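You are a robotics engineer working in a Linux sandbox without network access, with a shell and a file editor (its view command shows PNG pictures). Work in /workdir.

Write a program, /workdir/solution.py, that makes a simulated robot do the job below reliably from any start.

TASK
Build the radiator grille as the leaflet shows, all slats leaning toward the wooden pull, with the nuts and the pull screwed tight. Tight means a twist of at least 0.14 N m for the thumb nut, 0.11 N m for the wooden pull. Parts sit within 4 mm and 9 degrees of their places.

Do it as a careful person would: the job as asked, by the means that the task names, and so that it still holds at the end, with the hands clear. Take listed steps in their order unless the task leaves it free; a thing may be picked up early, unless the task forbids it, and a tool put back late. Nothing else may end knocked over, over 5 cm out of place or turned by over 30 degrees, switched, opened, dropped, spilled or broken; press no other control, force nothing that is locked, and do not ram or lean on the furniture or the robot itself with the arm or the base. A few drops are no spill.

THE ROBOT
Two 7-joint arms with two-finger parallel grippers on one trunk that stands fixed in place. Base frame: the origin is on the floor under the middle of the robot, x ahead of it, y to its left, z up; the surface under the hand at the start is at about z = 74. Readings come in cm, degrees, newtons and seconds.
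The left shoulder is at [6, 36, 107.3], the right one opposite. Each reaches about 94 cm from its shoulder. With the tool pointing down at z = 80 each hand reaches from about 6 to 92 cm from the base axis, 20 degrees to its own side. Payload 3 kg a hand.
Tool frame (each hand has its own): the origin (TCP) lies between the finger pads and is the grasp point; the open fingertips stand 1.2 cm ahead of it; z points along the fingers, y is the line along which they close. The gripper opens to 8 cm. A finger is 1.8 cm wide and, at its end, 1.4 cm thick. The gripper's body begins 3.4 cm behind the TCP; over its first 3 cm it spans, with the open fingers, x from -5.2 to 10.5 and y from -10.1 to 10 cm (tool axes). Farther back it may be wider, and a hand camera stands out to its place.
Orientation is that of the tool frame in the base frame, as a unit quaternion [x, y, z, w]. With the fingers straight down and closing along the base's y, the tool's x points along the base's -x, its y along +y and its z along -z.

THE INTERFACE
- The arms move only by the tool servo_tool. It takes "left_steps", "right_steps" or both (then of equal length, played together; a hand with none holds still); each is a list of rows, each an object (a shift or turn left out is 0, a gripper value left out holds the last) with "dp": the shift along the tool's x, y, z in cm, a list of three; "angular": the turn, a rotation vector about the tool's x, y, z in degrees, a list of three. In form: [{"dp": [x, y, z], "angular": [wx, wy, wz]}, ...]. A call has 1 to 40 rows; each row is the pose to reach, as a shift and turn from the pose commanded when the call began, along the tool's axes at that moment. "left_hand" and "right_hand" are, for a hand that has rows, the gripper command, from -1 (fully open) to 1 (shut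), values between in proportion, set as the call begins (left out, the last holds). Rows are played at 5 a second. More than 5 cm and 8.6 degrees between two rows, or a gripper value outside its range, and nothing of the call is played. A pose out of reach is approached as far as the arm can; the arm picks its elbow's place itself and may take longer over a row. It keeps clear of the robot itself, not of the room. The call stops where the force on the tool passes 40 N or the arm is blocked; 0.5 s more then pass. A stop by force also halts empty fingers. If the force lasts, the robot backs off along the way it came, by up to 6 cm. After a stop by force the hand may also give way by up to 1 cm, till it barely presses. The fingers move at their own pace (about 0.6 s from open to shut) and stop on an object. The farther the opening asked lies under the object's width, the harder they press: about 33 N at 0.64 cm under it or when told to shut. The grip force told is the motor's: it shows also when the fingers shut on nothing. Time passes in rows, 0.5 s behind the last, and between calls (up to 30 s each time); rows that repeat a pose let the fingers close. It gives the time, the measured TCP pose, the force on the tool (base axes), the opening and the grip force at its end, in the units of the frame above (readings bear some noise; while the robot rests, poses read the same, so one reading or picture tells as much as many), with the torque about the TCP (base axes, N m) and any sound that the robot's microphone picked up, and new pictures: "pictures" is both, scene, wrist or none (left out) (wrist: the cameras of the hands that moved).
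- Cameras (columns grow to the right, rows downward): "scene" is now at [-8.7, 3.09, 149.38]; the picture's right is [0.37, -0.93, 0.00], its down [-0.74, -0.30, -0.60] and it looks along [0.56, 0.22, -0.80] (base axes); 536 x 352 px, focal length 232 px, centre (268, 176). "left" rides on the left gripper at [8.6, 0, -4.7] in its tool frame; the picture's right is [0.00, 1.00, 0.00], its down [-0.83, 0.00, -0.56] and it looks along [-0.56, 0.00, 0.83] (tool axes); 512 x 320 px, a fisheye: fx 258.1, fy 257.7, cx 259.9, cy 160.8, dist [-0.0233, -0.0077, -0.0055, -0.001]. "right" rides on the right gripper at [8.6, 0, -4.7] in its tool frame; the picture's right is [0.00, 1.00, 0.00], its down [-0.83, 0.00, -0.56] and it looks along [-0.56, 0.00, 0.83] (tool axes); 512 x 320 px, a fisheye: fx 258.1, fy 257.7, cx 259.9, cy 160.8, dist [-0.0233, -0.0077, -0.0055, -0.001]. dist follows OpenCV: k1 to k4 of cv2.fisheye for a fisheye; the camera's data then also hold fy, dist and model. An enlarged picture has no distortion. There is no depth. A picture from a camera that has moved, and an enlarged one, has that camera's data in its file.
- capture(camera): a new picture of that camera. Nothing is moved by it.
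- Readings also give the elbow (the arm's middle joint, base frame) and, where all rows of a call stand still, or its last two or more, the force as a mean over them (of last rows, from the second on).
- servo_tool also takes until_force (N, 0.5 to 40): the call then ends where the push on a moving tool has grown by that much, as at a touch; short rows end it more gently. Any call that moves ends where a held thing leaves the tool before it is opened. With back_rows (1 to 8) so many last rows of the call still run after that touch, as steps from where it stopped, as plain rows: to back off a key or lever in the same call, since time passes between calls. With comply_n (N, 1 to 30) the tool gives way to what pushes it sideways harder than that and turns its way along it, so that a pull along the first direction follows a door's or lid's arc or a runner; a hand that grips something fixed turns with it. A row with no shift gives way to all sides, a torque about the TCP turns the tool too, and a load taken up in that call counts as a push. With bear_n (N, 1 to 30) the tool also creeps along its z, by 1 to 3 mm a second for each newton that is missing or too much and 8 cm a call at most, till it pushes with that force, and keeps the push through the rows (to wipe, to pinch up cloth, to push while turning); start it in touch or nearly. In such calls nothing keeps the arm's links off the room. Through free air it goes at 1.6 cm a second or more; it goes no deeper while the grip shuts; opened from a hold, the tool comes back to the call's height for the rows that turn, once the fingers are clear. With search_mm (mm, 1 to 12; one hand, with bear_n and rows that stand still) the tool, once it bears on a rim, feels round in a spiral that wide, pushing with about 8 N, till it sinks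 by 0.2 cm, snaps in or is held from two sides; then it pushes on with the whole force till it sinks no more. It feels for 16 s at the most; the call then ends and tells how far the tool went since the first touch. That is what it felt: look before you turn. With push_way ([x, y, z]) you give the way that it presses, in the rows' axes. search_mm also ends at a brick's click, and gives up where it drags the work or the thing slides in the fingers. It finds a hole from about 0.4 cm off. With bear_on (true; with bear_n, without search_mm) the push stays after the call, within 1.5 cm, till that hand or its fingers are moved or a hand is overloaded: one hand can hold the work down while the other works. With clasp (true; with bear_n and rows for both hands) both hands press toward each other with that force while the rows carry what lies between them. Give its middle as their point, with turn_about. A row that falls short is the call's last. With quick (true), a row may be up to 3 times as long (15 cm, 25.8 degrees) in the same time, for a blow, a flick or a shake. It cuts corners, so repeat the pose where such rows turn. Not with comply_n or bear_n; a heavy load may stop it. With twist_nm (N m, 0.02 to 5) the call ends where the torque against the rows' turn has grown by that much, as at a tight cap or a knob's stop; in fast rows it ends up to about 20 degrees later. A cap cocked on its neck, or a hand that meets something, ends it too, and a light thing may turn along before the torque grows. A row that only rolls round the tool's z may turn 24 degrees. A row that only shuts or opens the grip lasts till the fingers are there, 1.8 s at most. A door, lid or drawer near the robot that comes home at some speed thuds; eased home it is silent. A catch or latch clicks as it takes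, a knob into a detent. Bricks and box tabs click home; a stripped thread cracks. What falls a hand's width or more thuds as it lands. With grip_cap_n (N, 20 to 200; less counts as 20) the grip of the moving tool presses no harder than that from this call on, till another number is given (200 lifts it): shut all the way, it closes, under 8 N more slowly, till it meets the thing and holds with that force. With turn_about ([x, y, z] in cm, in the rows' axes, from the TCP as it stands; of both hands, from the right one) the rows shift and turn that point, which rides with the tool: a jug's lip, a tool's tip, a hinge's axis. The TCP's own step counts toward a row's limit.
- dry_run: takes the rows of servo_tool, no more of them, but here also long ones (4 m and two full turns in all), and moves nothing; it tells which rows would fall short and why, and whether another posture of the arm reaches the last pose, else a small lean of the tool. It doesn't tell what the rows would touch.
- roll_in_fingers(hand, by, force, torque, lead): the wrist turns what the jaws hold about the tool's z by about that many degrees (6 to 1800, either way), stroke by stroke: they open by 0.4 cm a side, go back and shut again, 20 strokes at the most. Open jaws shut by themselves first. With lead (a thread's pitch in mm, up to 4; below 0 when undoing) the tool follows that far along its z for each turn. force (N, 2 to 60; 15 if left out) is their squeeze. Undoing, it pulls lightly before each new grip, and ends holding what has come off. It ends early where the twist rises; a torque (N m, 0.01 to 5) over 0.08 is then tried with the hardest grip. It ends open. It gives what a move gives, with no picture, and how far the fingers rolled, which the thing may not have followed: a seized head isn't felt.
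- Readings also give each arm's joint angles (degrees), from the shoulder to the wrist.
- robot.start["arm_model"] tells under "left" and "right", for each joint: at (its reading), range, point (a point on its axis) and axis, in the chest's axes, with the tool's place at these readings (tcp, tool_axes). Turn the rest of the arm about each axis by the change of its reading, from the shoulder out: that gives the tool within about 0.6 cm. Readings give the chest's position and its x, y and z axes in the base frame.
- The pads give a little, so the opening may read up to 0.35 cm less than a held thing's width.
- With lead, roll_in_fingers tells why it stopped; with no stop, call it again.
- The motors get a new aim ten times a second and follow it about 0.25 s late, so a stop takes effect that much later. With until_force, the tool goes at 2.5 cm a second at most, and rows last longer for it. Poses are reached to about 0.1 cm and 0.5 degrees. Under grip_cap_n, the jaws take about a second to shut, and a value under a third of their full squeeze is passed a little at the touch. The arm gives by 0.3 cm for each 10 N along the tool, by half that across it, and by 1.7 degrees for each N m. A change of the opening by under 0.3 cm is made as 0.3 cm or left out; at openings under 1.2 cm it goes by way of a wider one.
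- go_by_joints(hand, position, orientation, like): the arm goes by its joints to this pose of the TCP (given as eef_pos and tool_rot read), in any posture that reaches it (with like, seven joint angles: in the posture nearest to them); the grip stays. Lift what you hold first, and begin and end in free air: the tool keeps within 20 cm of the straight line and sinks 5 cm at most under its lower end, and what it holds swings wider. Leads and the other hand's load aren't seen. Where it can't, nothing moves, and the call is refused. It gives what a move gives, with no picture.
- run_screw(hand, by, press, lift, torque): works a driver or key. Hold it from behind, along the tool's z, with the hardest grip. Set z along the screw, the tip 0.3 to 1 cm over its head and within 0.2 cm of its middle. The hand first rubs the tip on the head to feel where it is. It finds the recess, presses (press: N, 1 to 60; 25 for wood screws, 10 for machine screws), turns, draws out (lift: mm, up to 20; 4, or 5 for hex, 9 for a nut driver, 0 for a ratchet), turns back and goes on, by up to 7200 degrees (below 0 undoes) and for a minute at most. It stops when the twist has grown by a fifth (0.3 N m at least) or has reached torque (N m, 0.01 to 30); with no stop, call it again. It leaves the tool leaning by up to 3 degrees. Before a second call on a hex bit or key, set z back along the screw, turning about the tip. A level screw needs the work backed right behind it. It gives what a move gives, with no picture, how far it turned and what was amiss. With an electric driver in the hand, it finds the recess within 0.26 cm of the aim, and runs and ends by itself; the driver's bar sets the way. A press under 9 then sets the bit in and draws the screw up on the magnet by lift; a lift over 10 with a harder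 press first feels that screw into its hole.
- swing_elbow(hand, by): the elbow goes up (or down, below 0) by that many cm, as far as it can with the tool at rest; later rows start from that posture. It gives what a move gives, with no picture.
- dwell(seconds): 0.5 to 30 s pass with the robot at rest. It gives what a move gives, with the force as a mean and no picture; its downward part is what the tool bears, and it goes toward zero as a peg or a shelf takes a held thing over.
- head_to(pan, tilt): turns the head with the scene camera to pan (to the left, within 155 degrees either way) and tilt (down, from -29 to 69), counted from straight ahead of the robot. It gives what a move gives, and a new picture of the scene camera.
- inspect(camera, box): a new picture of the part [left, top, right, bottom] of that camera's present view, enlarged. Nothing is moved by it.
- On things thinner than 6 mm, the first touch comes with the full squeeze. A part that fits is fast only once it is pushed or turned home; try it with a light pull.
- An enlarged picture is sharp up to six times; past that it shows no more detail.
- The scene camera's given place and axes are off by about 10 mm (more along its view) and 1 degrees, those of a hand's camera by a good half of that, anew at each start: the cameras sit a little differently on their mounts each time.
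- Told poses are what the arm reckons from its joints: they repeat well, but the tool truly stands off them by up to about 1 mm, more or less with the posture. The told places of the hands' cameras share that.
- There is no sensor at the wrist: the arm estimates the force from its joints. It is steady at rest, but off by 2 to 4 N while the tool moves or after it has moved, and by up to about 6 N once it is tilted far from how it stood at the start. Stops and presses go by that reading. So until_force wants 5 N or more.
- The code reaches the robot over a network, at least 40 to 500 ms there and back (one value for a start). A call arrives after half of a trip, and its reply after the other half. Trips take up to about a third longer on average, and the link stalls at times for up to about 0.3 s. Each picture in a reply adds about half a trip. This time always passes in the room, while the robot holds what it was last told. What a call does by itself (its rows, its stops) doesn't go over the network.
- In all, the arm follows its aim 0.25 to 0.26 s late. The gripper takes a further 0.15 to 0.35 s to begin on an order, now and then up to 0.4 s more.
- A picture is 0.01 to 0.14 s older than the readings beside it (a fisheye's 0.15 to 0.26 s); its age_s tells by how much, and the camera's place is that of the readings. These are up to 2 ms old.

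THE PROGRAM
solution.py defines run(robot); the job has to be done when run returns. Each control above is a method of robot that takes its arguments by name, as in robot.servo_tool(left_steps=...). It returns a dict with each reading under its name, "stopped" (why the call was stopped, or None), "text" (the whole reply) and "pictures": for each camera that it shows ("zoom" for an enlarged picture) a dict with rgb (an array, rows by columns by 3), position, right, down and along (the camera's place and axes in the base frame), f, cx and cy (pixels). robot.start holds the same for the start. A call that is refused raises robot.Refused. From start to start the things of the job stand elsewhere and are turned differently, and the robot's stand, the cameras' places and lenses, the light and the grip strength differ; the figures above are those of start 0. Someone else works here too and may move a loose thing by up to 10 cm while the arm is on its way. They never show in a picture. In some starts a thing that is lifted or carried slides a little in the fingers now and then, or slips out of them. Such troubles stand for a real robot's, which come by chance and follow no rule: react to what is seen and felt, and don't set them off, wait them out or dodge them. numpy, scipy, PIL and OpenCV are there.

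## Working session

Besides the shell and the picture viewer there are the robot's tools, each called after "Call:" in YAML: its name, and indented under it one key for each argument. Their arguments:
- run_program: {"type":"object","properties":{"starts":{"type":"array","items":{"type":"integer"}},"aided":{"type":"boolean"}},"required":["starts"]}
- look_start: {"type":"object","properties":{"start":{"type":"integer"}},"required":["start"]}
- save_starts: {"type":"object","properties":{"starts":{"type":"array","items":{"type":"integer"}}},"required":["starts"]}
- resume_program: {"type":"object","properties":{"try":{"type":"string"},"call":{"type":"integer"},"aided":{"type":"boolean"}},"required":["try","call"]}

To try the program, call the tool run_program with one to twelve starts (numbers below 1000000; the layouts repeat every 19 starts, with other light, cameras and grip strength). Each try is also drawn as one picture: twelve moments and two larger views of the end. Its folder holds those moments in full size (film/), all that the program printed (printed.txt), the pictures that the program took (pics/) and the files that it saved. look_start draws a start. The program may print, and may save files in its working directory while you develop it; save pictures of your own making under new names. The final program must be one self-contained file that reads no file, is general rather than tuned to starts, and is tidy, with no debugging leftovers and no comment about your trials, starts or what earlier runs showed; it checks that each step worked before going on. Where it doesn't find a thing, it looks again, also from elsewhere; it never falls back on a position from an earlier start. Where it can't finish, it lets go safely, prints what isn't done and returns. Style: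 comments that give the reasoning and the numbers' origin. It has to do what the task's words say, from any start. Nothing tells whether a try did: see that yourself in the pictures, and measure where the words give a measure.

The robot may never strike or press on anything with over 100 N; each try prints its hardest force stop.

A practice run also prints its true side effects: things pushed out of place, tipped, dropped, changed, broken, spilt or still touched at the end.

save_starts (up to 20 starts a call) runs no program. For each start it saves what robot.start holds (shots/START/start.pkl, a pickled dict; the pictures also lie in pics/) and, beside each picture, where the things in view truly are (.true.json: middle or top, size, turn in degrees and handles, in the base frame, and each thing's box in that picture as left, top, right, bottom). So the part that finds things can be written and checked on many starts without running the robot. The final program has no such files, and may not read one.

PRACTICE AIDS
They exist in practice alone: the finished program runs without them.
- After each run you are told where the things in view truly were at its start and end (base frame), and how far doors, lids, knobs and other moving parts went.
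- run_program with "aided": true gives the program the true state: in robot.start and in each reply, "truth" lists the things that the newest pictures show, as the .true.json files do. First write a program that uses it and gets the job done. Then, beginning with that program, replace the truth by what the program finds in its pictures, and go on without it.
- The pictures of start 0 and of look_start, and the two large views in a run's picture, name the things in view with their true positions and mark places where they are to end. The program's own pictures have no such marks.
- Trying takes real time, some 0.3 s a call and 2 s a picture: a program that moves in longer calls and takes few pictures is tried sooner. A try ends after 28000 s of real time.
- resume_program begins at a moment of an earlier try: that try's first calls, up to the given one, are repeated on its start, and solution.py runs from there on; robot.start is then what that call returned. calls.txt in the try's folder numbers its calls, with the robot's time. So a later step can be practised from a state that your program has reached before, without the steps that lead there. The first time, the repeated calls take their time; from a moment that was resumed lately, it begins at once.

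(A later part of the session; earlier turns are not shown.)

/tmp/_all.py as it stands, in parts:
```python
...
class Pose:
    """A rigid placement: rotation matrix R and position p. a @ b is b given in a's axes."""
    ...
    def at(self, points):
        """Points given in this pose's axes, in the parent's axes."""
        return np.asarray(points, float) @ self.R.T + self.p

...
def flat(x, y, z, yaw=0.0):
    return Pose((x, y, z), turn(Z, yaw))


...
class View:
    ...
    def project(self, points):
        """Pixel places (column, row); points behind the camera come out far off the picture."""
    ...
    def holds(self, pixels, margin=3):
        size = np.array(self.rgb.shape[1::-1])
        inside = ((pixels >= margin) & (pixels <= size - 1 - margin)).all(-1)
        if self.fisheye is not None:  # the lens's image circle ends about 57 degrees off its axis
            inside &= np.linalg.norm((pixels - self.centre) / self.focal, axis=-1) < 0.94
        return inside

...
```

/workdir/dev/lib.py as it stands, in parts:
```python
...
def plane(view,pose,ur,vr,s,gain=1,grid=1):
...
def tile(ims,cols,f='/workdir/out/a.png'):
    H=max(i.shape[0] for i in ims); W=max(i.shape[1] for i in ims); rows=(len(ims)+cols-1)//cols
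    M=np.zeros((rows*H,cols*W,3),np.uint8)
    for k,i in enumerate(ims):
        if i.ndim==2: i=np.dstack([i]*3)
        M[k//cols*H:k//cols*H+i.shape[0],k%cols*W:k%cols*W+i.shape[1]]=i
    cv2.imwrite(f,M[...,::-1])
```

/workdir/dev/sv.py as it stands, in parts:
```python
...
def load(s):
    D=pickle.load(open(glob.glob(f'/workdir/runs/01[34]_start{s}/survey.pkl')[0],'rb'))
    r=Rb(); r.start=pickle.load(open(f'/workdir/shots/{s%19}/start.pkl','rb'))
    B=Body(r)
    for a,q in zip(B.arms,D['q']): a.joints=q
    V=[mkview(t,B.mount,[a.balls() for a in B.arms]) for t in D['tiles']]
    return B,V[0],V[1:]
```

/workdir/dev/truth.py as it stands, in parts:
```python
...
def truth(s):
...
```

```bash
cd /workdir; cat dev/src/25_find.py dev/src/30_arm.py
```

```text
# ----------------------------------------------------------------------------------------------
# Finding things
# ----------------------------------------------------------------------------------------------

def tint(colours):
    """Log brightness, redness and yellowness. The last two hardly change with light and shade."""
    red, green, blue = np.moveaxis(np.log(colours + 4), -1, 0)
    return np.stack([(red + green + blue) / 3, red - green, green - blue], -1)


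class Map:
    """Pictures from one place, laid out on a level plane: what lies in that plane shows in its true size."""

    CELL = 0.25

    def __init__(self, views, height, area):
        (x0, y0), (x1, y1) = area
        self.corner, self.eye = np.array([x0, y0, height]), views[0].pose.p
        xs, ys = np.meshgrid(np.arange(x0, x1, self.CELL), np.arange(y0, y1, self.CELL))
        self.points = np.dstack([xs, ys, np.full(xs.shape, height)])
        colours, self.seen = np.zeros(self.points.shape, np.float32), np.zeros(xs.shape, bool)
        for view in sorted(views, key=lambda view: view.focal[0]):  # the sharpest view goes on top
            pixels = view.project(self.points)
            inside = view.holds(pixels)
            colours[inside] = view.colours(pixels)[inside]
            self.seen |= inside
        coarse = self.points[::4, ::4]
        blocked = ~views[0].clear_of(coarse.reshape(-1, 3)).reshape(coarse.shape[:2])
        self.seen &= ~np.kron(blocked, np.ones((4, 4), bool))[:xs.shape[0], :xs.shape[1]]
        self.tint = tint(cv2.GaussianBlur(colours, (0, 0), 0.6))
        mount = views[0].mount
        if mount.bench_tint is None:  # in a camera's first, wide look, the bench is the commonest colour
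            tints = self.tint[self.seen][::7]
            cells, counts = np.unique((tints[:, 1:] * 10).round(), axis=0, return_counts=True)
            near = np.abs(tints[:, 1:] * 10 - cells[counts.argmax()]).max(1) < 1
            mount.bench_tint = np.median(tints[near], axis=0)
        self.tint = (self.tint - mount.bench_tint).astype(np.float32) * self.seen[..., None]
        self.bare = self.seen & (np.abs(self.tint[..., 1]) < 0.14) & (np.abs(self.tint[..., 2]) < 0.35)

    def cells(self, points):
        """Column and row at which points in space show."""
        points = np.asarray(points, float)
        stretch = (self.eye[2] - self.corner[2]) / np.maximum(self.eye[2] - points[..., 2:], 1.0)
        return (self.eye + (points - self.eye) * stretch - self.corner)[..., :2] / self.CELL

    def cover(self, things, margin=0.0):
        """The cells in which these things show."""
        mask = np.zeros(self.seen.shape, np.uint8)
        for thing in things:
            for corners in thing.shape.corners:
                hull = cv2.convexHull((self.cells(thing.pose.at(corners)) * 16).clip(-1e6, 1e6).astype(np.int32))
                cv2.fillConvexPoly(mask, hull, 1, shift=4)
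        brush = np.ones((2 * round(abs(margin) / self.CELL) + 1,) * 2)
        return (cv2.dilate if margin > 0 else cv2.erode)(mask, brush) > 0

    def like(self, name):
        """How well each cell's colour suits a kind of part, from 0 to 1."""
        low, high = np.array(TINTS[name], np.float32).T
        return (1 - np.maximum(low - self.tint, self.tint - high).max(2) / 0.1).clip(0, 1) * self.seen

    def rectangles(self, length, width, like, around, count):
        """The best places (score, x, y, yaw) for a rectangle with edges, like inside it and around round it."""
        cell, (rows, columns) = self.CELL, self.seen.shape
        half = np.array([length, width]) / 2 / cell
        box = tuple(max(1, 2 * round(h - 0.5) + 1) for h in half)
        ring = tuple(size + 8 for size in box)
        layers = np.dstack([self.tint * (1, 2, 1), like, around, self.seen]).astype(np.float32)
        used = np.argwhere(like > 0.5)[:, ::-1]
        found = []
        for yaw in np.arange(0, 180, 180 if length == width else min(15, 70 / length)) if len(used) else ():
            R = turn(Z, -yaw)[:2, :2]
            low, high = (used @ R.T).min(0) - 8, (used @ R.T).max(0) + 8
            size = tuple((high - low).astype(int))
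            shades, rest = (cv2.warpAffine(layers[..., k:k + 3], np.c_[R, -low], size) for k in (0, 3))
            inside = cv2.blur(rest[..., 0], box)
            score = inside * (cv2.blur(rest[..., 1], ring) * np.prod(ring) - cv2.blur(rest[..., 1], box) * np.prod(box))
            score /= np.prod(ring) - np.prod(box)
            whole = cv2.erode(rest[..., 2], np.ones((3, 3)))
            for axis, weight in ((0, 0.5), (1, 1.0)):  # the ends, then the long sides
                slope = cv2.Sobel(shades, -1, 1 - axis, axis)
                edge = np.minimum(np.sqrt(cv2.transform(slope * slope, np.ones((1, 3)))) / 1.6, 1) * whole
                edge = cv2.blur(edge, (box[0], 1) if axis else (1, box[1]))
                shift = max(1, round(half[axis]))
                one, other = np.roll(edge, shift, 1 - axis), np.roll(edge, -shift, 1 - axis)
                score += inside * weight * (np.minimum(one, other) * 0.7 + np.maximum(one, other) * 0.3)
            peaks = np.argwhere((score >= cv2.dilate(score, np.ones((5, box[0] // 2 | 1)))) & (inside > 0.45))
            for row, column in peaks[np.argsort(-score[tuple(peaks.T)])[:count]]:
                found.append((score[row, column], *(self.corner[:2] + (low + (column, row)) @ R * cell), yaw))
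        best = []
        for place in sorted(found, reverse=True):
            offsets = [flat(x, y, 0, yaw).local((*place[1:3], 0)) for _, x, y, yaw in best]
            if all(abs(u) > length / 2 or abs(v) > max(width / 2, 1) for u, v, _ in offsets) and len(best) < count:
                best.append(place)
        return best


# Ranges of (brightness, redness, yellowness) against the bench top, as sampled from pictures of the kit.
TINTS = {"frame": [(-3, 3), (0.72, 2.0), (0.3, 2.0)], "strip": [(-3, 3), (0.68, 2.0), (0.2, 2.0)],
         "rail": [(-3, 3), (0.42, 0.72), (-0.1, 0.6)], "slat": [(-3, 3), (0.22, 0.5), (-0.2, 0.35)],
         "nut": [(-3, 3), (0.35, 0.75), (0.45, 2.0)], "pull": [(-3, 0.1), (0.45, 1.5), (-0.2, 0.5)],
         "leaflet": [(0, 3), (0.22, 0.5), (-0.4, 0.03)]}

# The ways a part can rest: the length and width of what shows from above, that face's height over the
# bench, and the part's pose against the middle of its footprint.
LYING_PULL = Pose((-PULL_HEIGHT / 2, 0, PULL_PROFILE[0][0]), turn(Y, 90 - PULL_SLOPE))
RESTS = {
    "frame": [(29.4, 11.0, FRAME_BED, Pose())],  # its window
    "rail": [(35, 2.2, 3.0, Pose())],
    "strip": [(35, 2.2, STRIP_REST + STRIP_HEIGHT, Pose((0, 0, STRIP_REST)))],
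    "slat": [(17, 0.5, SLAT_REST + SLAT_HEIGHT, Pose((0, 0, SLAT_REST)))],
    "nut": [(2.0, 2.0, 0.8, Pose())],
    "pull": [(4.7, 2.4, 1.25, LYING_PULL)],
}
# What the outline from above leaves open, as shifts and turns to try: a rail's slots repeat, and rail
# and pull each have a front and a back.
DOUBTS = {"rail": [(shift, twist) for shift in (0, -SLOT_PITCH, SLOT_PITCH) for twist in (0, 180)],
          "pull": [(0, twist) for twist in (0, -20, 20, 180, 160, 200)]}
LEAFLET_LEAN = 25.0


def sightings(name, views, area, known, count, rests=None):
    """Looks for parts of one kind in what the known things leave unexplained.

    Returns up to count things, the surest first; sureness is the share of a thing's edges that
    show times the share of its outline that has its colour.
    """
    found = []
    for length, width, height, resting in rests or RESTS[name]:
        plan = Map(views, TABLE + height, area)
        hidden = plan.cover(known) | ~plan.seen
        like, around = np.where(hidden, 0.3, plan.like(name)), plan.bare | hidden
        inside = plan.bare * cv2.dilate(like, np.ones((61, 61))) if name == "frame" else like
        for score, x, y, yaw in plan.rectangles(length, width, inside, like if name == "frame" else around, count + 2):
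            trials = []
            for shift, twist in DOUBTS.get(name, [(0, 0)]):
                thing = part(name, flat(x, y, TABLE, yaw + twist).moved(shift) @ resting)
                spread = FREE if name == "frame" else ON_TABLE
                share, = fit(views, [Group([thing], spread)], known, reaches=ROUGH)
                shown = plan.cover([thing], -0.25) & ~hidden
                ring = plan.cover([thing], 1.0) & ~plan.cover([thing], 0.5)
                if shown.sum() >= 8:
                    thing.sureness = share * like[shown].mean() * (around[ring].mean() if length < 10 else 1)
                    thing.score, thing.share = score, share  #DBG
                    trials.append(thing)
            found += sorted(trials, key=lambda thing: -thing.sureness)[:1]
    kept = []
    for thing in sorted(found, key=lambda thing: -thing.sureness):
        if not any(overlap(thing, other) for other in kept):
            kept.append(thing)
    return kept[:count]


def overlap(a, b):
    """Whether two sightings claim the same room: the middle line of one runs through the other."""
    low, high = b.shape.bounds
    return box_distance(b.pose.local(a.pose.at(a.shape.spine)), low, high).min() < 0.3


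def find_leaflets(views):
    """Large sheets of paper that stand on the bench. The foot of each is its long side toward the robot."""
    plan = Map(views, TABLE, ((45, -90), (115, 80)))
    paper = cv2.morphologyEx((plan.like("leaflet") > 0.5).astype(np.uint8), cv2.MORPH_CLOSE, np.ones((3, 3)))
    count, labels, stats, _ = cv2.connectedComponentsWithStats(cv2.morphologyEx(paper, cv2.MORPH_OPEN, np.ones((4, 4))))
    leaflets = []
    for label in np.flatnonzero(stats[:, cv2.CC_STAT_AREA] * plan.CELL ** 2 > 80)[1:]:
        hull = cv2.convexHull(plan.points[labels == label][:, :2].astype(np.float32), clockwise=True)
        corners = cv2.approxPolyDP(hull, 0.8, True)[:, 0]
        sides = np.roll(corners, -1, 0) - corners
        k = (sides[:, 1] - np.abs(sides[:, 0])).argmax()
        # If only a part of the foot shows, it is the part nearer the middle of the view.
        along = unit(sides[k])
        ends = sorted([corners[k] + 21 * along, corners[k] + sides[k] - 21 * along], key=lambda end: -abs(end[1] - 15))
        foot = flat(*ends[0], TABLE, heading(along) - 90)
        leaflets.append(part("leaflet", foot.turned(Y, LEAFLET_LEAN)))
        fit(views, [Group(leaflets[-1:], np.array([1, 1, 0, 0, 0.03, 0.05]), foot)], reaches=ROUGH)
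    return leaflets


def bench_edges(views, area):
    """Where the bench top ends toward the robot (x) and on the left (y)."""
    plan = Map(views, TABLE, area)
    top = cv2.morphologyEx(plan.bare.astype(np.uint8), cv2.MORPH_OPEN, np.ones((5, 5)))
    _, labels, stats, _ = cv2.connectedComponentsWithStats(top)
    wide = np.flatnonzero(stats[:, cv2.CC_STAT_AREA] * plan.CELL ** 2 > 200)[1:]
    top = np.isin(labels, wide)
    fronts = [row[on, 0].min() for row, on in zip(plan.points, top) if on.sum() > 40]
    lefts = [column[on, 1].max() for column, on in zip(plan.points.swapaxes(0, 1), top.T) if on.sum() > 40]
    return np.median(fronts), np.percentile(lefts, 80)

# ----------------------------------------------------------------------------------------------
# Kinematics. The robot keeps its arms off itself but not off the room, so postures are chosen here.
# ----------------------------------------------------------------------------------------------

def spins(axis, degrees):
    """Rotation matrices about one axis for an array of angles."""
    K, angles = np.cross(np.eye(3), axis), np.radians(degrees)[..., None, None]
    return np.eye(3) + np.sin(angles) * K + (1 - np.cos(angles)) * (K @ K)


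def apply(R, v):
    return np.einsum("...ij,...j->...i", R, v)


def angle_about(axis, a, b):
    """The turn about an axis that carries a round to b."""
    return np.degrees(np.arctan2(np.cross(a, b) @ axis, (a * b).sum(-1) - (a @ axis) * (b @ axis)))


def two_turns(outer, inner, a, b, branch):
    """The turns about two axes at right angles that carry a to b; NaN where there are none."""
    on_outer, on_inner = b @ outer, a @ inner
    across = branch * np.sqrt((b * b).sum(-1) - on_outer ** 2 - on_inner ** 2)
    between = np.outer(on_outer, outer) + np.outer(on_inner, inner) + np.outer(across, np.cross(outer, inner))
    return angle_about(outer, between, b), angle_about(inner, a, between)


class Chain:
    """An arm's joints, from robot.start["arm_model"]."""

    # Balls that cover the hand, in the tool's axes: fingers, both ends of the body, camera, flange.
    HAND = np.array([(0, 3, -1.5, 3.5), (0, -3, -1.5, 3.5), (-1, 6.5, -7, 5), (-1, -6.5, -7, 5),
                     (8.6, 0, -5.5, 2.7), (0, 0, -13, 6)])
    RADII = np.r_[7, 7, 7, 7, 6.5, 6.5, 6.5, 6.5, 5, 5, 6, 5.5, 5.5, HAND[:, 3]]

    def __init__(self, start, side):
        model, chest = start["arm_model"][side], np.array(start["chest position"])
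        self.rest, self.limits = np.array(model["at"], float), np.array(model["range"], float)
        self.points, self.axes = model["point"] + chest, unit(np.array(model["axis"], float))
        self.tool = Pose(model["tcp"] + chest, Rotation.from_matrix(np.transpose(model["tool_axes"])).as_matrix())
        self.inward = -1 if side == "left" else 1

    def forward(self, joints):
        """For rows of joint angles: the tool's position and rotation, and the balls that cover the arm."""
        R, p, points, axes = np.tile(np.eye(3), (len(joints), 1, 1)), np.zeros((len(joints), 3)), [], []
        for point, axis, angles in zip(self.points, self.axes, (joints - self.rest).T):
            points.append(R @ point + p)
            axes.append(R @ axis)
            R = R @ spins(axis, angles)
            p = points[-1] - R @ point
        p, R = R @ self.tool.p + p, R @ self.tool.R
        shoulder, upper, elbow, wrist, last = points[1], points[2], points[3], points[4], points[6]
        back = axes[4] * np.sign(((elbow - wrist) * axes[4]).sum(1, keepdims=True))
        bulge = wrist + 8 * self.inward * axes[5]  # the forearm passes the wrist on the robot's side
        balls = [shoulder + 6.5 * axes[1], shoulder - 6.5 * axes[1], (shoulder + upper) / 2, upper,
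                 elbow + 6 * axes[3], elbow - 6 * axes[3], wrist + 36 * back, wrist + 25 * back, bulge + 12 * back,
                 bulge, wrist, last, last - 5 * R[:, :, 2], *(p + R @ ball for ball in self.HAND[:, :3])]
        return p, R, np.stack(balls, 1)

    @np.errstate(invalid="ignore")
    def postures(self, pose, margin=5):
        """All postures for a pose. With the last joint sampled, the other six follow in closed form."""
        axes, shoulder, elbow, wrist = self.axes, self.points[0], self.points[3], self.points[4]
        grids = np.meshgrid(np.arange(*self.limits[6], 2.0), (-1, 1), (-1, 1), (-1, 1))
        last, bend, wrist_branch, shoulder_branch = (grid.ravel() for grid in grids)
        whole, undo = pose @ self.tool.inverse(), spins(axes[6], self.rest[6] - last)
        R = whole.R @ undo  # what the first six joints have to do together
        reach = whole.at(undo @ (wrist - self.points[6]) + self.points[6]) - shoulder
        lower, upper = wrist - elbow, shoulder - elbow
        cosine = (lower @ lower + upper @ upper - (reach ** 2).sum(1)) / 2 / np.sqrt((lower @ lower) * (upper @ upper))
        q4 = angle_about(axes[3], lower, upper) + bend * np.degrees(np.arccos(cosine))
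        q5, q6 = two_turns(axes[4], axes[5], -apply(R.transpose(0, 2, 1), reach), spins(axes[3], -q4) @ upper - lower,
                           wrist_branch)
        R = R @ spins(axes[5], -q6) @ spins(axes[4], -q5) @ spins(axes[3], -q4)
        q1, q2 = two_turns(axes[0], axes[1], axes[2], R @ axes[2], shoulder_branch)
        q3 = angle_about(axes[2], axes[3], spins(axes[1], -q2) @ spins(axes[0], -q1) @ R @ axes[3])
        middle = self.limits.mean(1)
        joints = wrap(np.c_[q1, q2, q3, q4, q5, q6, last - self.rest[6]] + self.rest - middle) + middle
        return joints[self.margins(joints).min(1) > margin]

    def margins(self, joints):
        return np.minimum(joints - self.limits[:, 0], self.limits[:, 1] - joints)
```

```bash
cd /workdir; cat dev/src/35_body.py; cat dev/lib.py dev/sv.py dev/svtest.py dev/t3.py dev/build.py dev/truth.py
```

```text
# ----------------------------------------------------------------------------------------------
# Moving the arms and taking pictures
# ----------------------------------------------------------------------------------------------

class Trouble(Exception):
    """A step didn't work out; the message says what was seen or felt."""


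TIP = 1.2          # the fingertips stand this far ahead of the TCP
PALM = 3.4         # the gripper's body begins this far behind it
CARRY = 88.0       # at this height of the TCP, hand and load pass well over everything on the bench
BENCH_TOP = 81.0   # nothing of the kit stands higher
# The head, and the columns that carry the arms.
TRUNK = Balls([(-14, 0, 150), (-14, 0, 125), *((6, y, z) for y in (-36, 36) for z in (80, 94, 107))],
              [17, 15, 9, 9, 9, 9, 9, 9])


class Room:
    """What stands round the bench. Till the bench's edges have been seen, the room is taken to be tight."""

    def __init__(self):
        self.left, self.front = 59.0, 25.0
        self.leaflets = []  # each as (pose, low corner, high corner) of a box

    def gaps(self, centres, radii):
        # A wall runs along the bench's left edge; short of the bench, a window frame stands 9 cm out of it.
        x, y = centres[..., 0], centres[..., 1]
        gaps = np.minimum(self.left - y, np.hypot((x - self.front + 15).clip(0), (self.left - 9 - y).clip(0)))
        for pose, low, high in self.leaflets:
            gaps = np.minimum(gaps, box_distance(pose.local(centres), low, high))
        return gaps - radii


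def finger_shape(opening):
    shape = Shape()
    for side in (-1, 1):
        sections = ((TIP + 0.05, -0.05, 1.5), (-0.9, -0.05, 1.9), (-PALM, 0.6, 2.9))
        shape.solid([(x, side * (opening / 2 + y), z) for z, *ys in sections for y in ys for x in (-1.05, 1.05)])
    return shape


class Arm:
    def __init__(self, body, side):
        self.body, self.side = body, side
        self.sign = 1 if side == "left" else -1
        self.chain = Chain(body.robot.start, side)
        self.mount = Mount(0.7, 0.7)  # the description gives a good half of 10 mm and 1 degree
        self.note(body.robot.start)
        self.aim = self.pose          # the pose last commanded, from which servo rows count
        self.told_camera = self.pose.inverse() @ View(body.robot.start["pictures"][side], self.mount).told
        self.load, self.hold = None, Pose()  # the thing in the fingers, and its pose in the tool's axes

    def note(self, reply):
        readings = {key[len(self.side) + 1:]: value for key, value in reply.items() if key.startswith(self.side)}
        self.pose = Pose(readings["eef_pos"], Rotation.from_quat(readings["tool_rot"]).as_matrix())
        self.joints = np.array(readings["joint angles"], float)
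        self.opening, self.force = readings["grip_width"], np.array(readings["contact_force"])

    @property
    def other(self):
        return self.body.right if self is self.body.left else self.body.left

    def balls(self):
        return Balls(self.chain.forward(self.joints[None])[2][0], Chain.RADII)

    def gaps(self, joints, travelling=False):
        """For rows of joint angles, the least distance from the arm and its load to anything else."""
        p, R, centres = self.chain.forward(joints)
        centres, radii = centres[:, 2:], Chain.RADII[2:]  # the shoulder's two balls stay where they are
        hand = len(radii) - len(Chain.HAND)
        if self.load is not None:
            ends = np.vstack(self.load.shape.corners)
            line = self.hold.at(np.linspace(ends.min(0), ends.max(0), 5))
            centres = np.concatenate([centres, p[:, None] + line @ R.transpose(0, 2, 1)], 1)
            radii = np.r_[radii, [1.5] * len(line)]
        gaps = np.minimum(self.body.room.gaps(centres, radii), self.other.balls().gaps(centres, radii))
        gaps[:, 2:] = np.minimum(gaps[:, 2:], TRUNK.gaps(centres[:, 2:], radii[2:]))
        # Down at the work, the hand's own way is checked part by part (Bench.clearance).
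        high = slice(None if travelling else hand)
        gaps[:, high] = np.minimum(gaps[:, high], (centres[..., 2] - radii - BENCH_TOP)[:, high])
        return gaps[:, high].min(1) if travelling else np.minimum(gaps[:, high].min(1), gaps[:, hand:].min(1) + 3)

    def plan(self, poses, start=None):
        """The best posture for the first of some poses that the tool is to pass on straight lines, and its cost."""
        later, later_costs = None, None
        for pose in reversed(poses):
            joints = self.chain.postures(pose)
            if not len(joints):
                return None, np.inf
            # Near a joint's end the servo swings the elbow about on its own, so ends are shunned;
            # an upright elbow and a plain wrist keep the arm out of the cameras' way.
            gaps = self.gaps(joints)
            costs = (((20 - self.chain.margins(joints)).clip(0) / 8) ** 2).sum(1) + ((6 - gaps).clip(0) / 2) ** 2
            costs += (joints[:, 2] / 60) ** 2 + (joints[:, 4] / 90) ** 2 + np.where(gaps < 0.5, np.inf, 0)
            if later is not None:
                costs += (later_costs + ((joints[:, None] - later) ** 2).sum(2) / 40 ** 2).min(1)
            later, later_costs = joints, costs
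        costs = costs / len(poses) + (0 if start is None else np.linalg.norm(joints - start, axis=1) / 150)
        return joints[costs.argmin()], costs.min()

    def route(self, goal):
        """The postures to pass on the way to the goal posture: go_by_joints turns all joints evenly."""
        def leg_gaps(a, b):
            path = a[:, None] + np.linspace(0, 1, 16)[:, None] * (b - a)[:, None]
            gaps = self.gaps(path.reshape(-1, 7), travelling=True).reshape(len(path), -1)
            # go_by_joints itself wants the tool within 20 cm of the straight line and sinking 5 cm at most.
            p = self.chain.forward(path.reshape(-1, 7))[0].reshape(len(path), -1, 3)
            swing = np.linalg.norm(p - np.linspace(p[:, 0], p[:, -1], 16, axis=1), axis=2).max(1)
            sink = np.minimum(p[:, 0, 2], p[:, -1, 2]) - p[:, :, 2].min(1)
            return np.where((swing < 17) & (sink < 4), gaps.min(1), -np.inf)

        start, goal = self.joints[None], goal[None]
        wanted = min(2.0, self.gaps(np.vstack([start, goal]), travelling=True).min() - 0.3)
        if leg_gaps(start, goal)[0] >= wanted:
            return [goal[0]]
        random = np.random.default_rng(0)
        for scatter in (10, 20, 35):
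            vias = start + (goal - start) * random.uniform(0.2, 0.8, (150, 1)) + random.normal(0, scatter, (150, 7))
            vias = vias[self.chain.margins(vias).min(1) > 5]
            vias = vias[np.minimum(leg_gaps(np.repeat(start, len(vias), 0), vias), leg_gaps(vias, goal)) >= wanted]
            if len(vias):
                lengths = np.linalg.norm(vias - start, axis=1) + np.linalg.norm(vias - goal, axis=1)
                return [vias[lengths.argmin()], goal[0]]
        raise Trouble(f"the {self.side} arm finds no free way")

    def travel(self, pose, *then):
        """Goes by the joints to a pose in free air, in a posture that also suits the poses that follow."""
        goal, cost = self.plan([pose, *then], self.joints)
        if cost == np.inf:
            raise Trouble(f"the {self.side} hand can't reach {pose.p.round()}")
        postures = self.route(goal)
        p, R, _ = self.chain.forward(np.array(postures))
        log(self.side, "travel", pose.p, "cost", cost, np.array(postures).round())  #DBG
        for joints, stop in zip(postures, [*map(Pose, p[:-1], R[:-1]), pose]):
            reply = self.body.call("go_by_joints", hand=self.side, position=stop.p.tolist(), like=joints.tolist(),
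                                   orientation=Rotation.from_matrix(stop.R).as_quat().tolist())
            self.aim = self.pose if reply["stopped"] else stop
            if reply["stopped"]:
                raise Trouble(reply["stopped"])

    def servo(self, poses, opening=None, **options):
        """Plays poses as servo rows. Returns why the call was stopped, or None."""
        steps = [self.aim.step_to(pose) for pose in poses]
        options[self.side + "_steps"] = [{"dp": s[:3].tolist(), "angular": np.degrees(s[3:]).tolist()} for s in steps]
        if opening is not None:
            options[self.side + "_hand"] = float(1 - opening / 4)
        reply = self.body.call("servo_tool", **options)
        fell_short = "approached as far" in reply["text"]
        self.aim = self.pose if reply["stopped"] or fell_short else poses[-1]
        return reply["stopped"] or ("out of reach" if fell_short else None)

    def line(self, goal, pace):
        """Rows along a straight line that start and end gently, with at most pace cm or 6 degrees between two."""
        distance, angle = self.aim.apart(goal)
        count = int(np.clip(np.ceil(np.pi / 2 * max(distance / pace, angle / 6)), 2, 38))
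        step = self.aim.step_to(goal)
        return [self.aim.stepped(step * (1 - np.cos(np.pi * (k + 1) / count)) / 2) for k in range(count)]

    def slide(self, goal, pace=3.0, **options):
        """A straight move through what should be free air."""
        stopped = self.servo(self.line(goal, pace), **options)
        if stopped:
            raise Trouble(stopped)

    def feel(self, goal, force, pace=0.4):
        """A slow straight move that ends at a touch. Returns how many cm short of the goal it ended."""
        self.servo(self.line(goal, pace), until_force=force)
        return self.pose.apart(goal)[0]

    def set_opening(self, opening):
        self.servo([self.aim], opening)

    def rise(self):
        """Straight up to where the arm may travel."""
        if self.aim.p[2] < CARRY - 0.5:
            self.slide(Pose([*self.aim.p[:2], CARRY], self.aim.R))

    def park(self):
        """High up before its own shoulder, the arm is out of the way of the other arm and the head's camera."""
        home = Pose((48, 36 * self.sign, 124), DOWN)
        if self.aim.apart(home)[0] > 1:
            self.rise()
            self.travel(home)

    def camera(self, pose):
        return pose @ self.told_camera @ self.mount.pose

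    def look(self, points=None):
        """A picture from the hand's camera; with points, enlarged round them."""
        self.body.settle()
        fingers = Thing("fingers", finger_shape(self.opening), self.pose)
        return self.body.picture(self.side, self.mount, [fingers, self.other.balls()], points)


class Body:
    """The robot as a whole. Every reply brings both arms' readings up to date."""

    def __init__(self, robot):
        self.robot, self.room = robot, Room()
        self.arms = self.left, self.right = Arm(self, "left"), Arm(self, "right")
        self.mount = Mount(1.2, 1.2)  # the head's camera is off by about 10 mm and 1 degree
        self.whole = {name: View(picture, Mount(0, 0)) for name, picture in robot.start["pictures"].items()}
        self.still = True

    def call(self, name, **arguments):
        try:
            reply = getattr(self.robot, name)(**arguments)
        except self.robot.Refused as refusal:
            raise Trouble(f"{name} was refused: {refusal}") from None
        for arm in self.arms:
            arm.note(reply)
            if "commanded pose is now the measured" in reply["text"]:
                arm.aim = arm.pose
            if arm.load is not None:
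                arm.load.pose = arm.pose @ arm.hold
        self.still = name == "dwell"
        notes = [l for l in reply["text"].splitlines() if not l.startswith(("left_", "right_", "clock", "chest", "head", "stops so"))]  #DBG
        if notes: log("   [%s %.0fs]" % (name, reply["clock"]), " | ".join(notes))  #DBG
        return reply

    def settle(self):
        """A move returns while the arm still creeps by half a millimetre, and pictures are a quarter second old."""
        if not self.still:
            self.call("dwell", seconds=0.5)

    def picture(self, camera, mount, blockers, points):
        if points is None:
            return View(self.robot.capture(camera=camera)["pictures"][camera], mount, blockers)
        whole = self.whole[camera]
        if camera != "scene":
            arm = getattr(self, camera)
            whole.told = arm.pose @ arm.told_camera
        whole.mount = mount
        size = np.array(whole.rgb.shape[1::-1])
        pixels = whole.project(np.asarray(points, float)).clip(0, size)
        half = np.maximum(np.ptp(pixels, axis=0) / 2 + 2, size / 12)  # sharp up to six times
        middle = (pixels.min(0) + pixels.max(0)) / 2
        box = np.r_[(middle - half).clip(0, size), (middle + half).clip(0, size)].round().astype(int)
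        return View(self.robot.inspect(camera=camera, box=box.tolist())["pictures"]["zoom"], mount, blockers)

    def aim_head(self, pan, tilt):
        self.whole["scene"] = View(self.call("head_to", pan=pan, tilt=tilt)["pictures"]["scene"], self.mount)

    def look(self, points):
        """An enlarged picture of some points from the head's camera."""
        self.settle()
        return self.picture("scene", self.mount, [arm.balls() for arm in self.arms], points)
import glob, json, pickle, os
_src=''.join(open(f).read() for f in sorted(glob.glob('/workdir/dev/src/*.py')))
open('/tmp/_all.py','w').write(_src)
exec(compile(_src,'/tmp/_all.py','exec'))
np.set_printoptions(precision=3,suppress=True,linewidth=170)
def loadpic(f):
    p={k:(np.array(v) if isinstance(v,list) else v) for k,v in json.load(open(f[:-4]+'.json')).items()}
    p['rgb']=cv2.imread(f)[...,::-1].copy(); return p
def overlay(view,things,sc=2,gain=1.0,others=(),rot=False):
    im=(255*np.clip(view.rgb*gain/255.,0,1)**0.7).astype(np.uint8)
    im=cv2.resize(im,None,fx=sc,fy=sc,interpolation=cv2.INTER_CUBIC)
    for t in things:
        e=Edges(view,t,[o for o in (*things,*others) if o is not t])
        if not len(e.points): continue
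        px=view.project(t.pose.at(e.points))
        for u in (px+0.5)*sc-0.5:
            cv2.circle(im,(int(round(u[0]*8)),int(round(u[1]*8))),6,(0,255,255),-1,cv2.LINE_AA,3)
    return im[::-1,::-1].copy() if rot else im
def plane(view,pose,ur,vr,s,gain=1,grid=1):
    us=np.arange(ur[0],ur[1]-1e-6,1/s); vs=np.arange(vr[1],vr[0]+1e-6,-1/s)
    P=np.stack([*np.meshgrid(us,vs),np.zeros((len(vs),len(us)))],-1)
    im=cv2.remap(view.rgb,view.project(pose.at(P)).astype(np.float32),None,cv2.INTER_CUBIC)
    im=(255*np.clip(im/255.*gain,0,1)**0.7).astype(np.uint8).copy()
    if grid:
        for u in np.arange(np.ceil(ur[0]/grid)*grid,ur[1],grid):
            x=int(round((u-ur[0])*s)); cv2.line(im,(x,0),(x,8),(255,255,0),1); cv2.putText(im,'%g'%u,(x+1,20),0,0.4,(255,255,0),1)
            for v in np.arange(np.ceil(vr[0]/grid)*grid,vr[1],grid):
                y=int(round((vr[1]-v)*s)); cv2.circle(im,(x,y),1,(0,255,255),-1)
        for v in np.arange(np.ceil(vr[0]/grid)*grid,vr[1],grid):
            y=int(round((vr[1]-v)*s)); cv2.putText(im,'%g'%v,(1,y),0,0.4,(255,255,0),1)
    return im
def tile(ims,cols,f='/workdir/out/a.png'):
    H=max(i.shape[0] for i in ims); W=max(i.shape[1] for i in ims); rows=(len(ims)+cols-1)//cols
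    M=np.zeros((rows*H,cols*W,3),np.uint8)
    for k,i in enumerate(ims):
        if i.ndim==2: i=np.dstack([i]*3)
        M[k//cols*H:k//cols*H+i.shape[0],k%cols*W:k%cols*W+i.shape[1]]=i
    cv2.imwrite(f,M[...,::-1])
from truth import *
class Rb: pass
def mkview(t,m,bl=()):
    rgb,p,R,f,c=t
    return View(dict(rgb=rgb,position=p,right=R[:,0],down=R[:,1],along=R[:,2],f=f[0],cx=c[0],cy=c[1]),m,bl)
def load(s):
    D=pickle.load(open(glob.glob(f'/workdir/runs/01[34]_start{s}/survey.pkl')[0],'rb'))
    r=Rb(); r.start=pickle.load(open(f'/workdir/shots/{s%19}/start.pkl','rb'))
    B=Body(r)
    for a,q in zip(B.arms,D['q']): a.joints=q
    V=[mkview(t,B.mount,[a.balls() for a in B.arms]) for t in D['tiles']]
    return B,V[0],V[1:]
import sys,time; sys.path.insert(0,'/workdir/dev')
from sv import *
AREA=((18,-40),(92,78))
for s in map(int,sys.argv[1:]):
    B,W,V=load(s); T=truth(s%19); t=time.time()
    p,R,B.mount.bench_tint=pickle.load(open(f'/workdir/out/sm{s}.pkl','rb')); B.mount.pose=Pose(p,R)
    tf=part('frame',T['frame'][0]); L=find_leaflets([W,*V])
    line='%d edges %s leaflets %s'%(s,np.round(bench_edges([W,*V],((10,-40),(92,90))),1),[(l.pose.p[:2].round(1).tolist(),round(l.pose.yaw),round(np.degrees(np.arccos(l.pose.R[2,2])))) for l in L])
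    known=[tf,*L]
    for name,n in (('strip',2),('rail',2),('slat',11),('pull',1),('nut',4)):
        F=sightings(name,V,AREA,known,n+1); good=[];bad=[]
        for k,th in enumerate(F):
            ok=min([np.linalg.norm(th.pose.p-p.p) for p in T[name]])<0.7 and (name!='rail' or th.pose.yaw<0) if name in T else k<n
            (good if ok else bad).append(th)
        su=[t_.sureness for t_ in good]
        line+='\n    %s %d %.2f..%.2f'%(name,len(good),min(su+[9]),max(su+[0]))+''.join(' !%.2f@%s'%(t_.sureness,t_.pose.p[:2].round().astype(int)) for t_ in bad if t_.sureness>0.25)+''.join(' ?%.2f@%s'%(t_.sureness,t_.pose.p[:2].round().astype(int)) for t_ in good if t_.sureness<0.55)
        known+=good
    print(line.replace('\n   ',' |'),'%.0fs'%(time.time()-t))
def run(robot):
    B=Body(robot)
    log('start gaps',[a.gaps(a.joints[None],True) for a in B.arms])
    for a in (B.right,B.left): a.park()
    B.aim_head(14,50)
    V=[]
    for xs in ((16,56),(52,94)):
        for ys in ((-40,21),(17,80)):
            V.append(B.look([(x,y,z) for x in xs for y in ys for z in (74,77)]))
    pickle.dump({'tiles':[(v.rgb.astype(np.uint8),v.told.p,v.told.R,v.focal,v.centre) for v in [B.whole['scene'],*V]],'q':[a.joints for a in B.arms]},open('survey.pkl','wb'))
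import sys,glob,re
# build.py [extra.py] : src + optional test main;  --final strips the debug lines
final='--final' in sys.argv; extra=[a for a in sys.argv[1:] if not a.startswith('--')]
src=''.join(open(f).read() for f in sorted(glob.glob('/workdir/dev/src/*.py')))
for f in extra: src+='\n\n'+open(f).read()
if final: src=''.join(l for l in src.splitlines(True) if not l.rstrip().endswith('#DBG'))
open('/workdir/solution.py','w').write(src.rstrip()+'\n')
compile(src,'solution.py','exec')
from lib import *
def truth(s):
    T={}
    for c in ('scene','left','right'):
        for t in json.load(open(f'/workdir/shots/{s}/pics/000_{c}.true.json'))['things']: T[(t['name'],tuple(t['centre']))]=t
    out={}
    for t in T.values():
        n={'grille frame':'frame','slotted rail':'rail','cover strip':'strip','louvre slat':'slat'}[t['name']]
        out.setdefault(n,[]).append(flat(t['centre'][0],t['centre'][1],t['foot_top_z'][0],t['yaw']+(90 if n=='slat' else 0)))
    return out
```

View /workdir/start0/pics/000_scene.png

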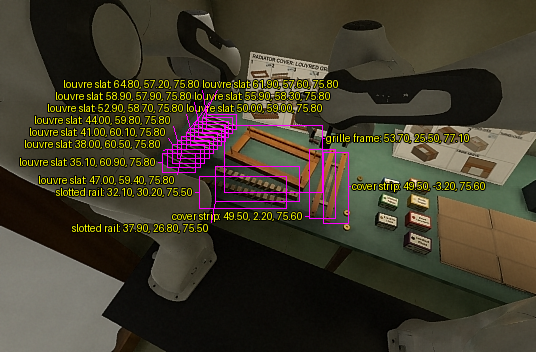

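```bash
cd /workdir/dev; cat > /tmp/v.py <<'E'
import sys; sys.path.insert(0,'/workdir/dev')
from sv import *
ims=[]
for s in (19,27):
    B,W,V=load(s); T=truth(s%19)
    p,R,B.mount.bench_tint=pickle.load(open(f'/workdir/out/sm{s}.pkl','rb')); B.mount.pose=Pose(p,R)
    im=None
    for v in V:
        pose=flat(0,0,74.5,-90)
        a=plane(v,pose,(-75,40),(18,95),6,1.0,0)
        us=np.arange(-75,40-1e-6,1/6); vs=np.arange(95,18+1e-6,-1/6)
        P=np.stack([*np.meshgrid(us,vs),np.zeros((len(vs),len(us)))],-1)
        ok=v.holds(v.project(pose.at(P)))
        if im is None: im=a
        im[ok]=a[ok]
    ims.append(im)
tile(ims,2)
E
python3 /tmp/v.py; cat /workdir/runs/014_start37/printed.txt | head -30; ls /workdir/runs
```

```text
start gaps [array([2.26]), array([16.69])]
right travel [ 48. -36. 124.] cost 0.37 [[  3. -25.  -3. 119.  -1.  86.   1.]]
left travel [ 48.  36. 124.] cost 0.42 [[-22. -26.  17. 119.   7.  86.  -7.]]
002_start1
003_start3
004_start3
005_start3
006_start3
007_start3
008_start3
009_start3
010_start3
011_start3
012_start0
012_start3
012_start5
012_start8
013_start19
013_start20
013_start21
013_start22
013_start23
013_start24
013_start25
013_start26
013_start27
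013_start28
014_start29
014_start30
014_start31
014_start32
014_start33
014_start34
014_start35
014_start36
014_start37
```

View /workdir/out/a.png

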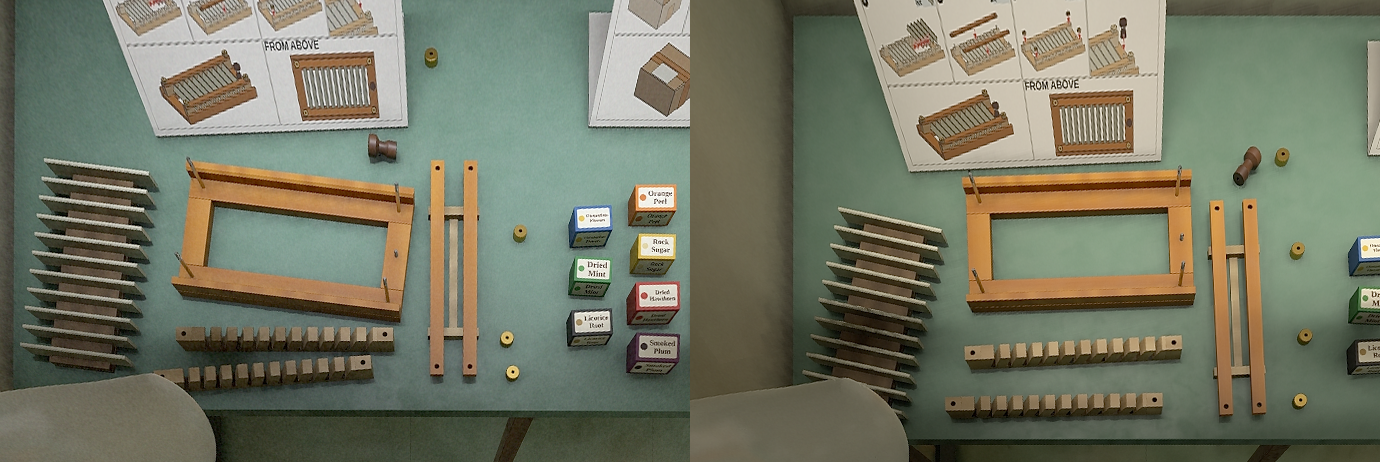

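```bash
cd /workdir/dev; cat t2.py; echo ------; cat cal5.py; echo -----; cat /workdir/runs/009_start3/calls.txt | head -40
```

```text
import pickle,time
def run(robot):
    out=[]
    for pan,tilt in ((95,25),(55,30)):
        out.append(robot.head_to(pan=pan,tilt=tilt)['pictures']['scene'])
    pickle.dump(out,open('room.pkl','wb'))
------
from cal4 import *
P=dflt(rail); P.update(p=2.6,u0=0.06,hr=0.4)
P,poses=shapefit(rail,P,['W','H','hu','hr','u0','p','tn','w','zb','z1','d1','z2','d2'],[(V6[2:4]+V6[5:6],flat(42.23,15.39,73.9,-90.27)),(V5[3:5],flat(34.44,10.45,73.95,-90.7))],reaches=(.15,.12,.1,.08,.08))
t=Thing('r',rail(**P),poses[0]); ims=[overlay(V6[2],[t],1,2,rot=True)]
def ray(v,px,z):
    d=v.pose.R@np.r_[(np.array(px)+0.5-v.centre)/v.focal,1]; return v.pose.p+d*(z-v.pose.p[2])/d[2]
def nut(r=1.1,h=1.0,c=0.1,rt=1.0,hr=0.3):
    s=Shape(); s.lathe((0,0,0),[(r,c),(r,h-c)],0.27); s.circle((0,0,h),hr,16); s.circle((0,0,h-c),r,32); s.circle((0,0,c),r,32); s.circle((0,0,h),rt,32); s.solid([(rt*np.cos(a),rt*np.sin(a),z) for a in np.arange(16)*np.pi/8 for z in (0,h)]); return s
v=V6[1]; g=v.rgb; m=(g[...,0]>g[...,1]*1.2); ys,xs=np.nonzero(m); c=ray(v,(xs.mean(),ys.mean()),74.6)
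P,poses=shapefit(nut,dflt(nut),['r','h','rt','hr'],[([v],flat(c[0],c[1],74))],pose_spread=np.array([1,1,0,0,0,0])); t=Thing('n',nut(**P),poses[0]); print(t.pose.p)
ims.append(overlay(v,[t],1,2,rot=True))
def pull(rf=1.15,hf=1.3,rn=0.85,h2=2.0,h3=2.8,rh=1.5,h4=3.2,h5=4.4,rt=1.25,h6=4.65,hr=0.3):
    s=Shape(); prof=[(rf,0),(rf,hf),(rn,h2),(rn,h3),(rh,h4),(rh,h5),(rt,h6)]
    s.lathe((0,0,0),prof,0.2937)
    s.circle((0,0,0),rf,32); s.circle((0,0,0),hr,12); s.circle((0,0,h6),rt,32); s.circle((0,0,h4),rh,32); s.circle((0,0,h5),rh,32)
    return s
cs=[]
for v in V7[:3]:
    g=v.rgb; m=cv2.morphologyEx((g[...,0]>g[...,1]*1.35).astype(np.uint8),cv2.MORPH_OPEN,np.ones((7,7))); n,l,st,ce=cv2.connectedComponentsWithStats(m); k=1+st[1:,4].argmax(); cs.append(ray(v,ce[k],75.3))
print(cs); c=cs[0]
a=turn(Z,83)@np.array([np.cos(.1),0,np.sin(.1)]); u=unit(np.cross(Z,a)); R=np.column_stack([u,np.cross(a,u),a])
P=dflt(pull); pose=Pose(c-2.5*a,R)
t=Thing('p',pull(**P),pose); print(fit(V7[:3],{t:np.array([1,1,1,.2,.2,0])},reaches=(.6,.5,.4,.3,.3,.2)))
for _ in range(2):
    P,poses=shapefit(pull,P,['rf','hf','rn','h2','h3','rh','h4','h5','rt','h6'],[(V7[:3],t.pose)],pose_spread=np.array([1,1,1,.2,.2,0]),reaches=(.2,.15,.1,.08)); t=Thing('p',pull(**P),poses[0])
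print(t.pose.p,t.pose.R[:,2])
ims+= [overlay(v,[t],1,2,rot=True) for v in V7[:3]]
tile(ims,3)
-----
1 1.8 s servo_tool
2 3.5 s servo_tool
3 3.6 s capture
4 3.8 s inspect
5 5.3 s servo_tool
6 5.5 s capture
7 5.7 s inspect
8 7.7 s servo_tool
9 7.8 s capture
10 8.0 s inspect
11 11.4 s servo_tool
12 11.5 s capture
13 11.7 s inspect
14 13.7 s servo_tool
15 13.8 s capture
16 14.1 s inspect
17 17.6 s servo_tool
18 17.7 s capture
19 17.9 s inspect
20 22.1 s servo_tool
21 22.3 s capture
22 22.5 s inspect
23 24.2 s servo_tool
24 24.3 s capture
25 24.5 s inspect
26 25.5 s servo_tool
27 25.6 s capture
28 25.9 s inspect
29 27.4 s servo_tool
30 27.6 s capture
31 27.8 s inspect
32 29.4 s servo_tool
33 32.1 s servo_tool
34 32.3 s capture
35 32.5 s inspect
36 34.0 s servo_tool
37 34.1 s capture
38 34.4 s inspect
39 37.1 s servo_tool
40 37.2 s capture
```

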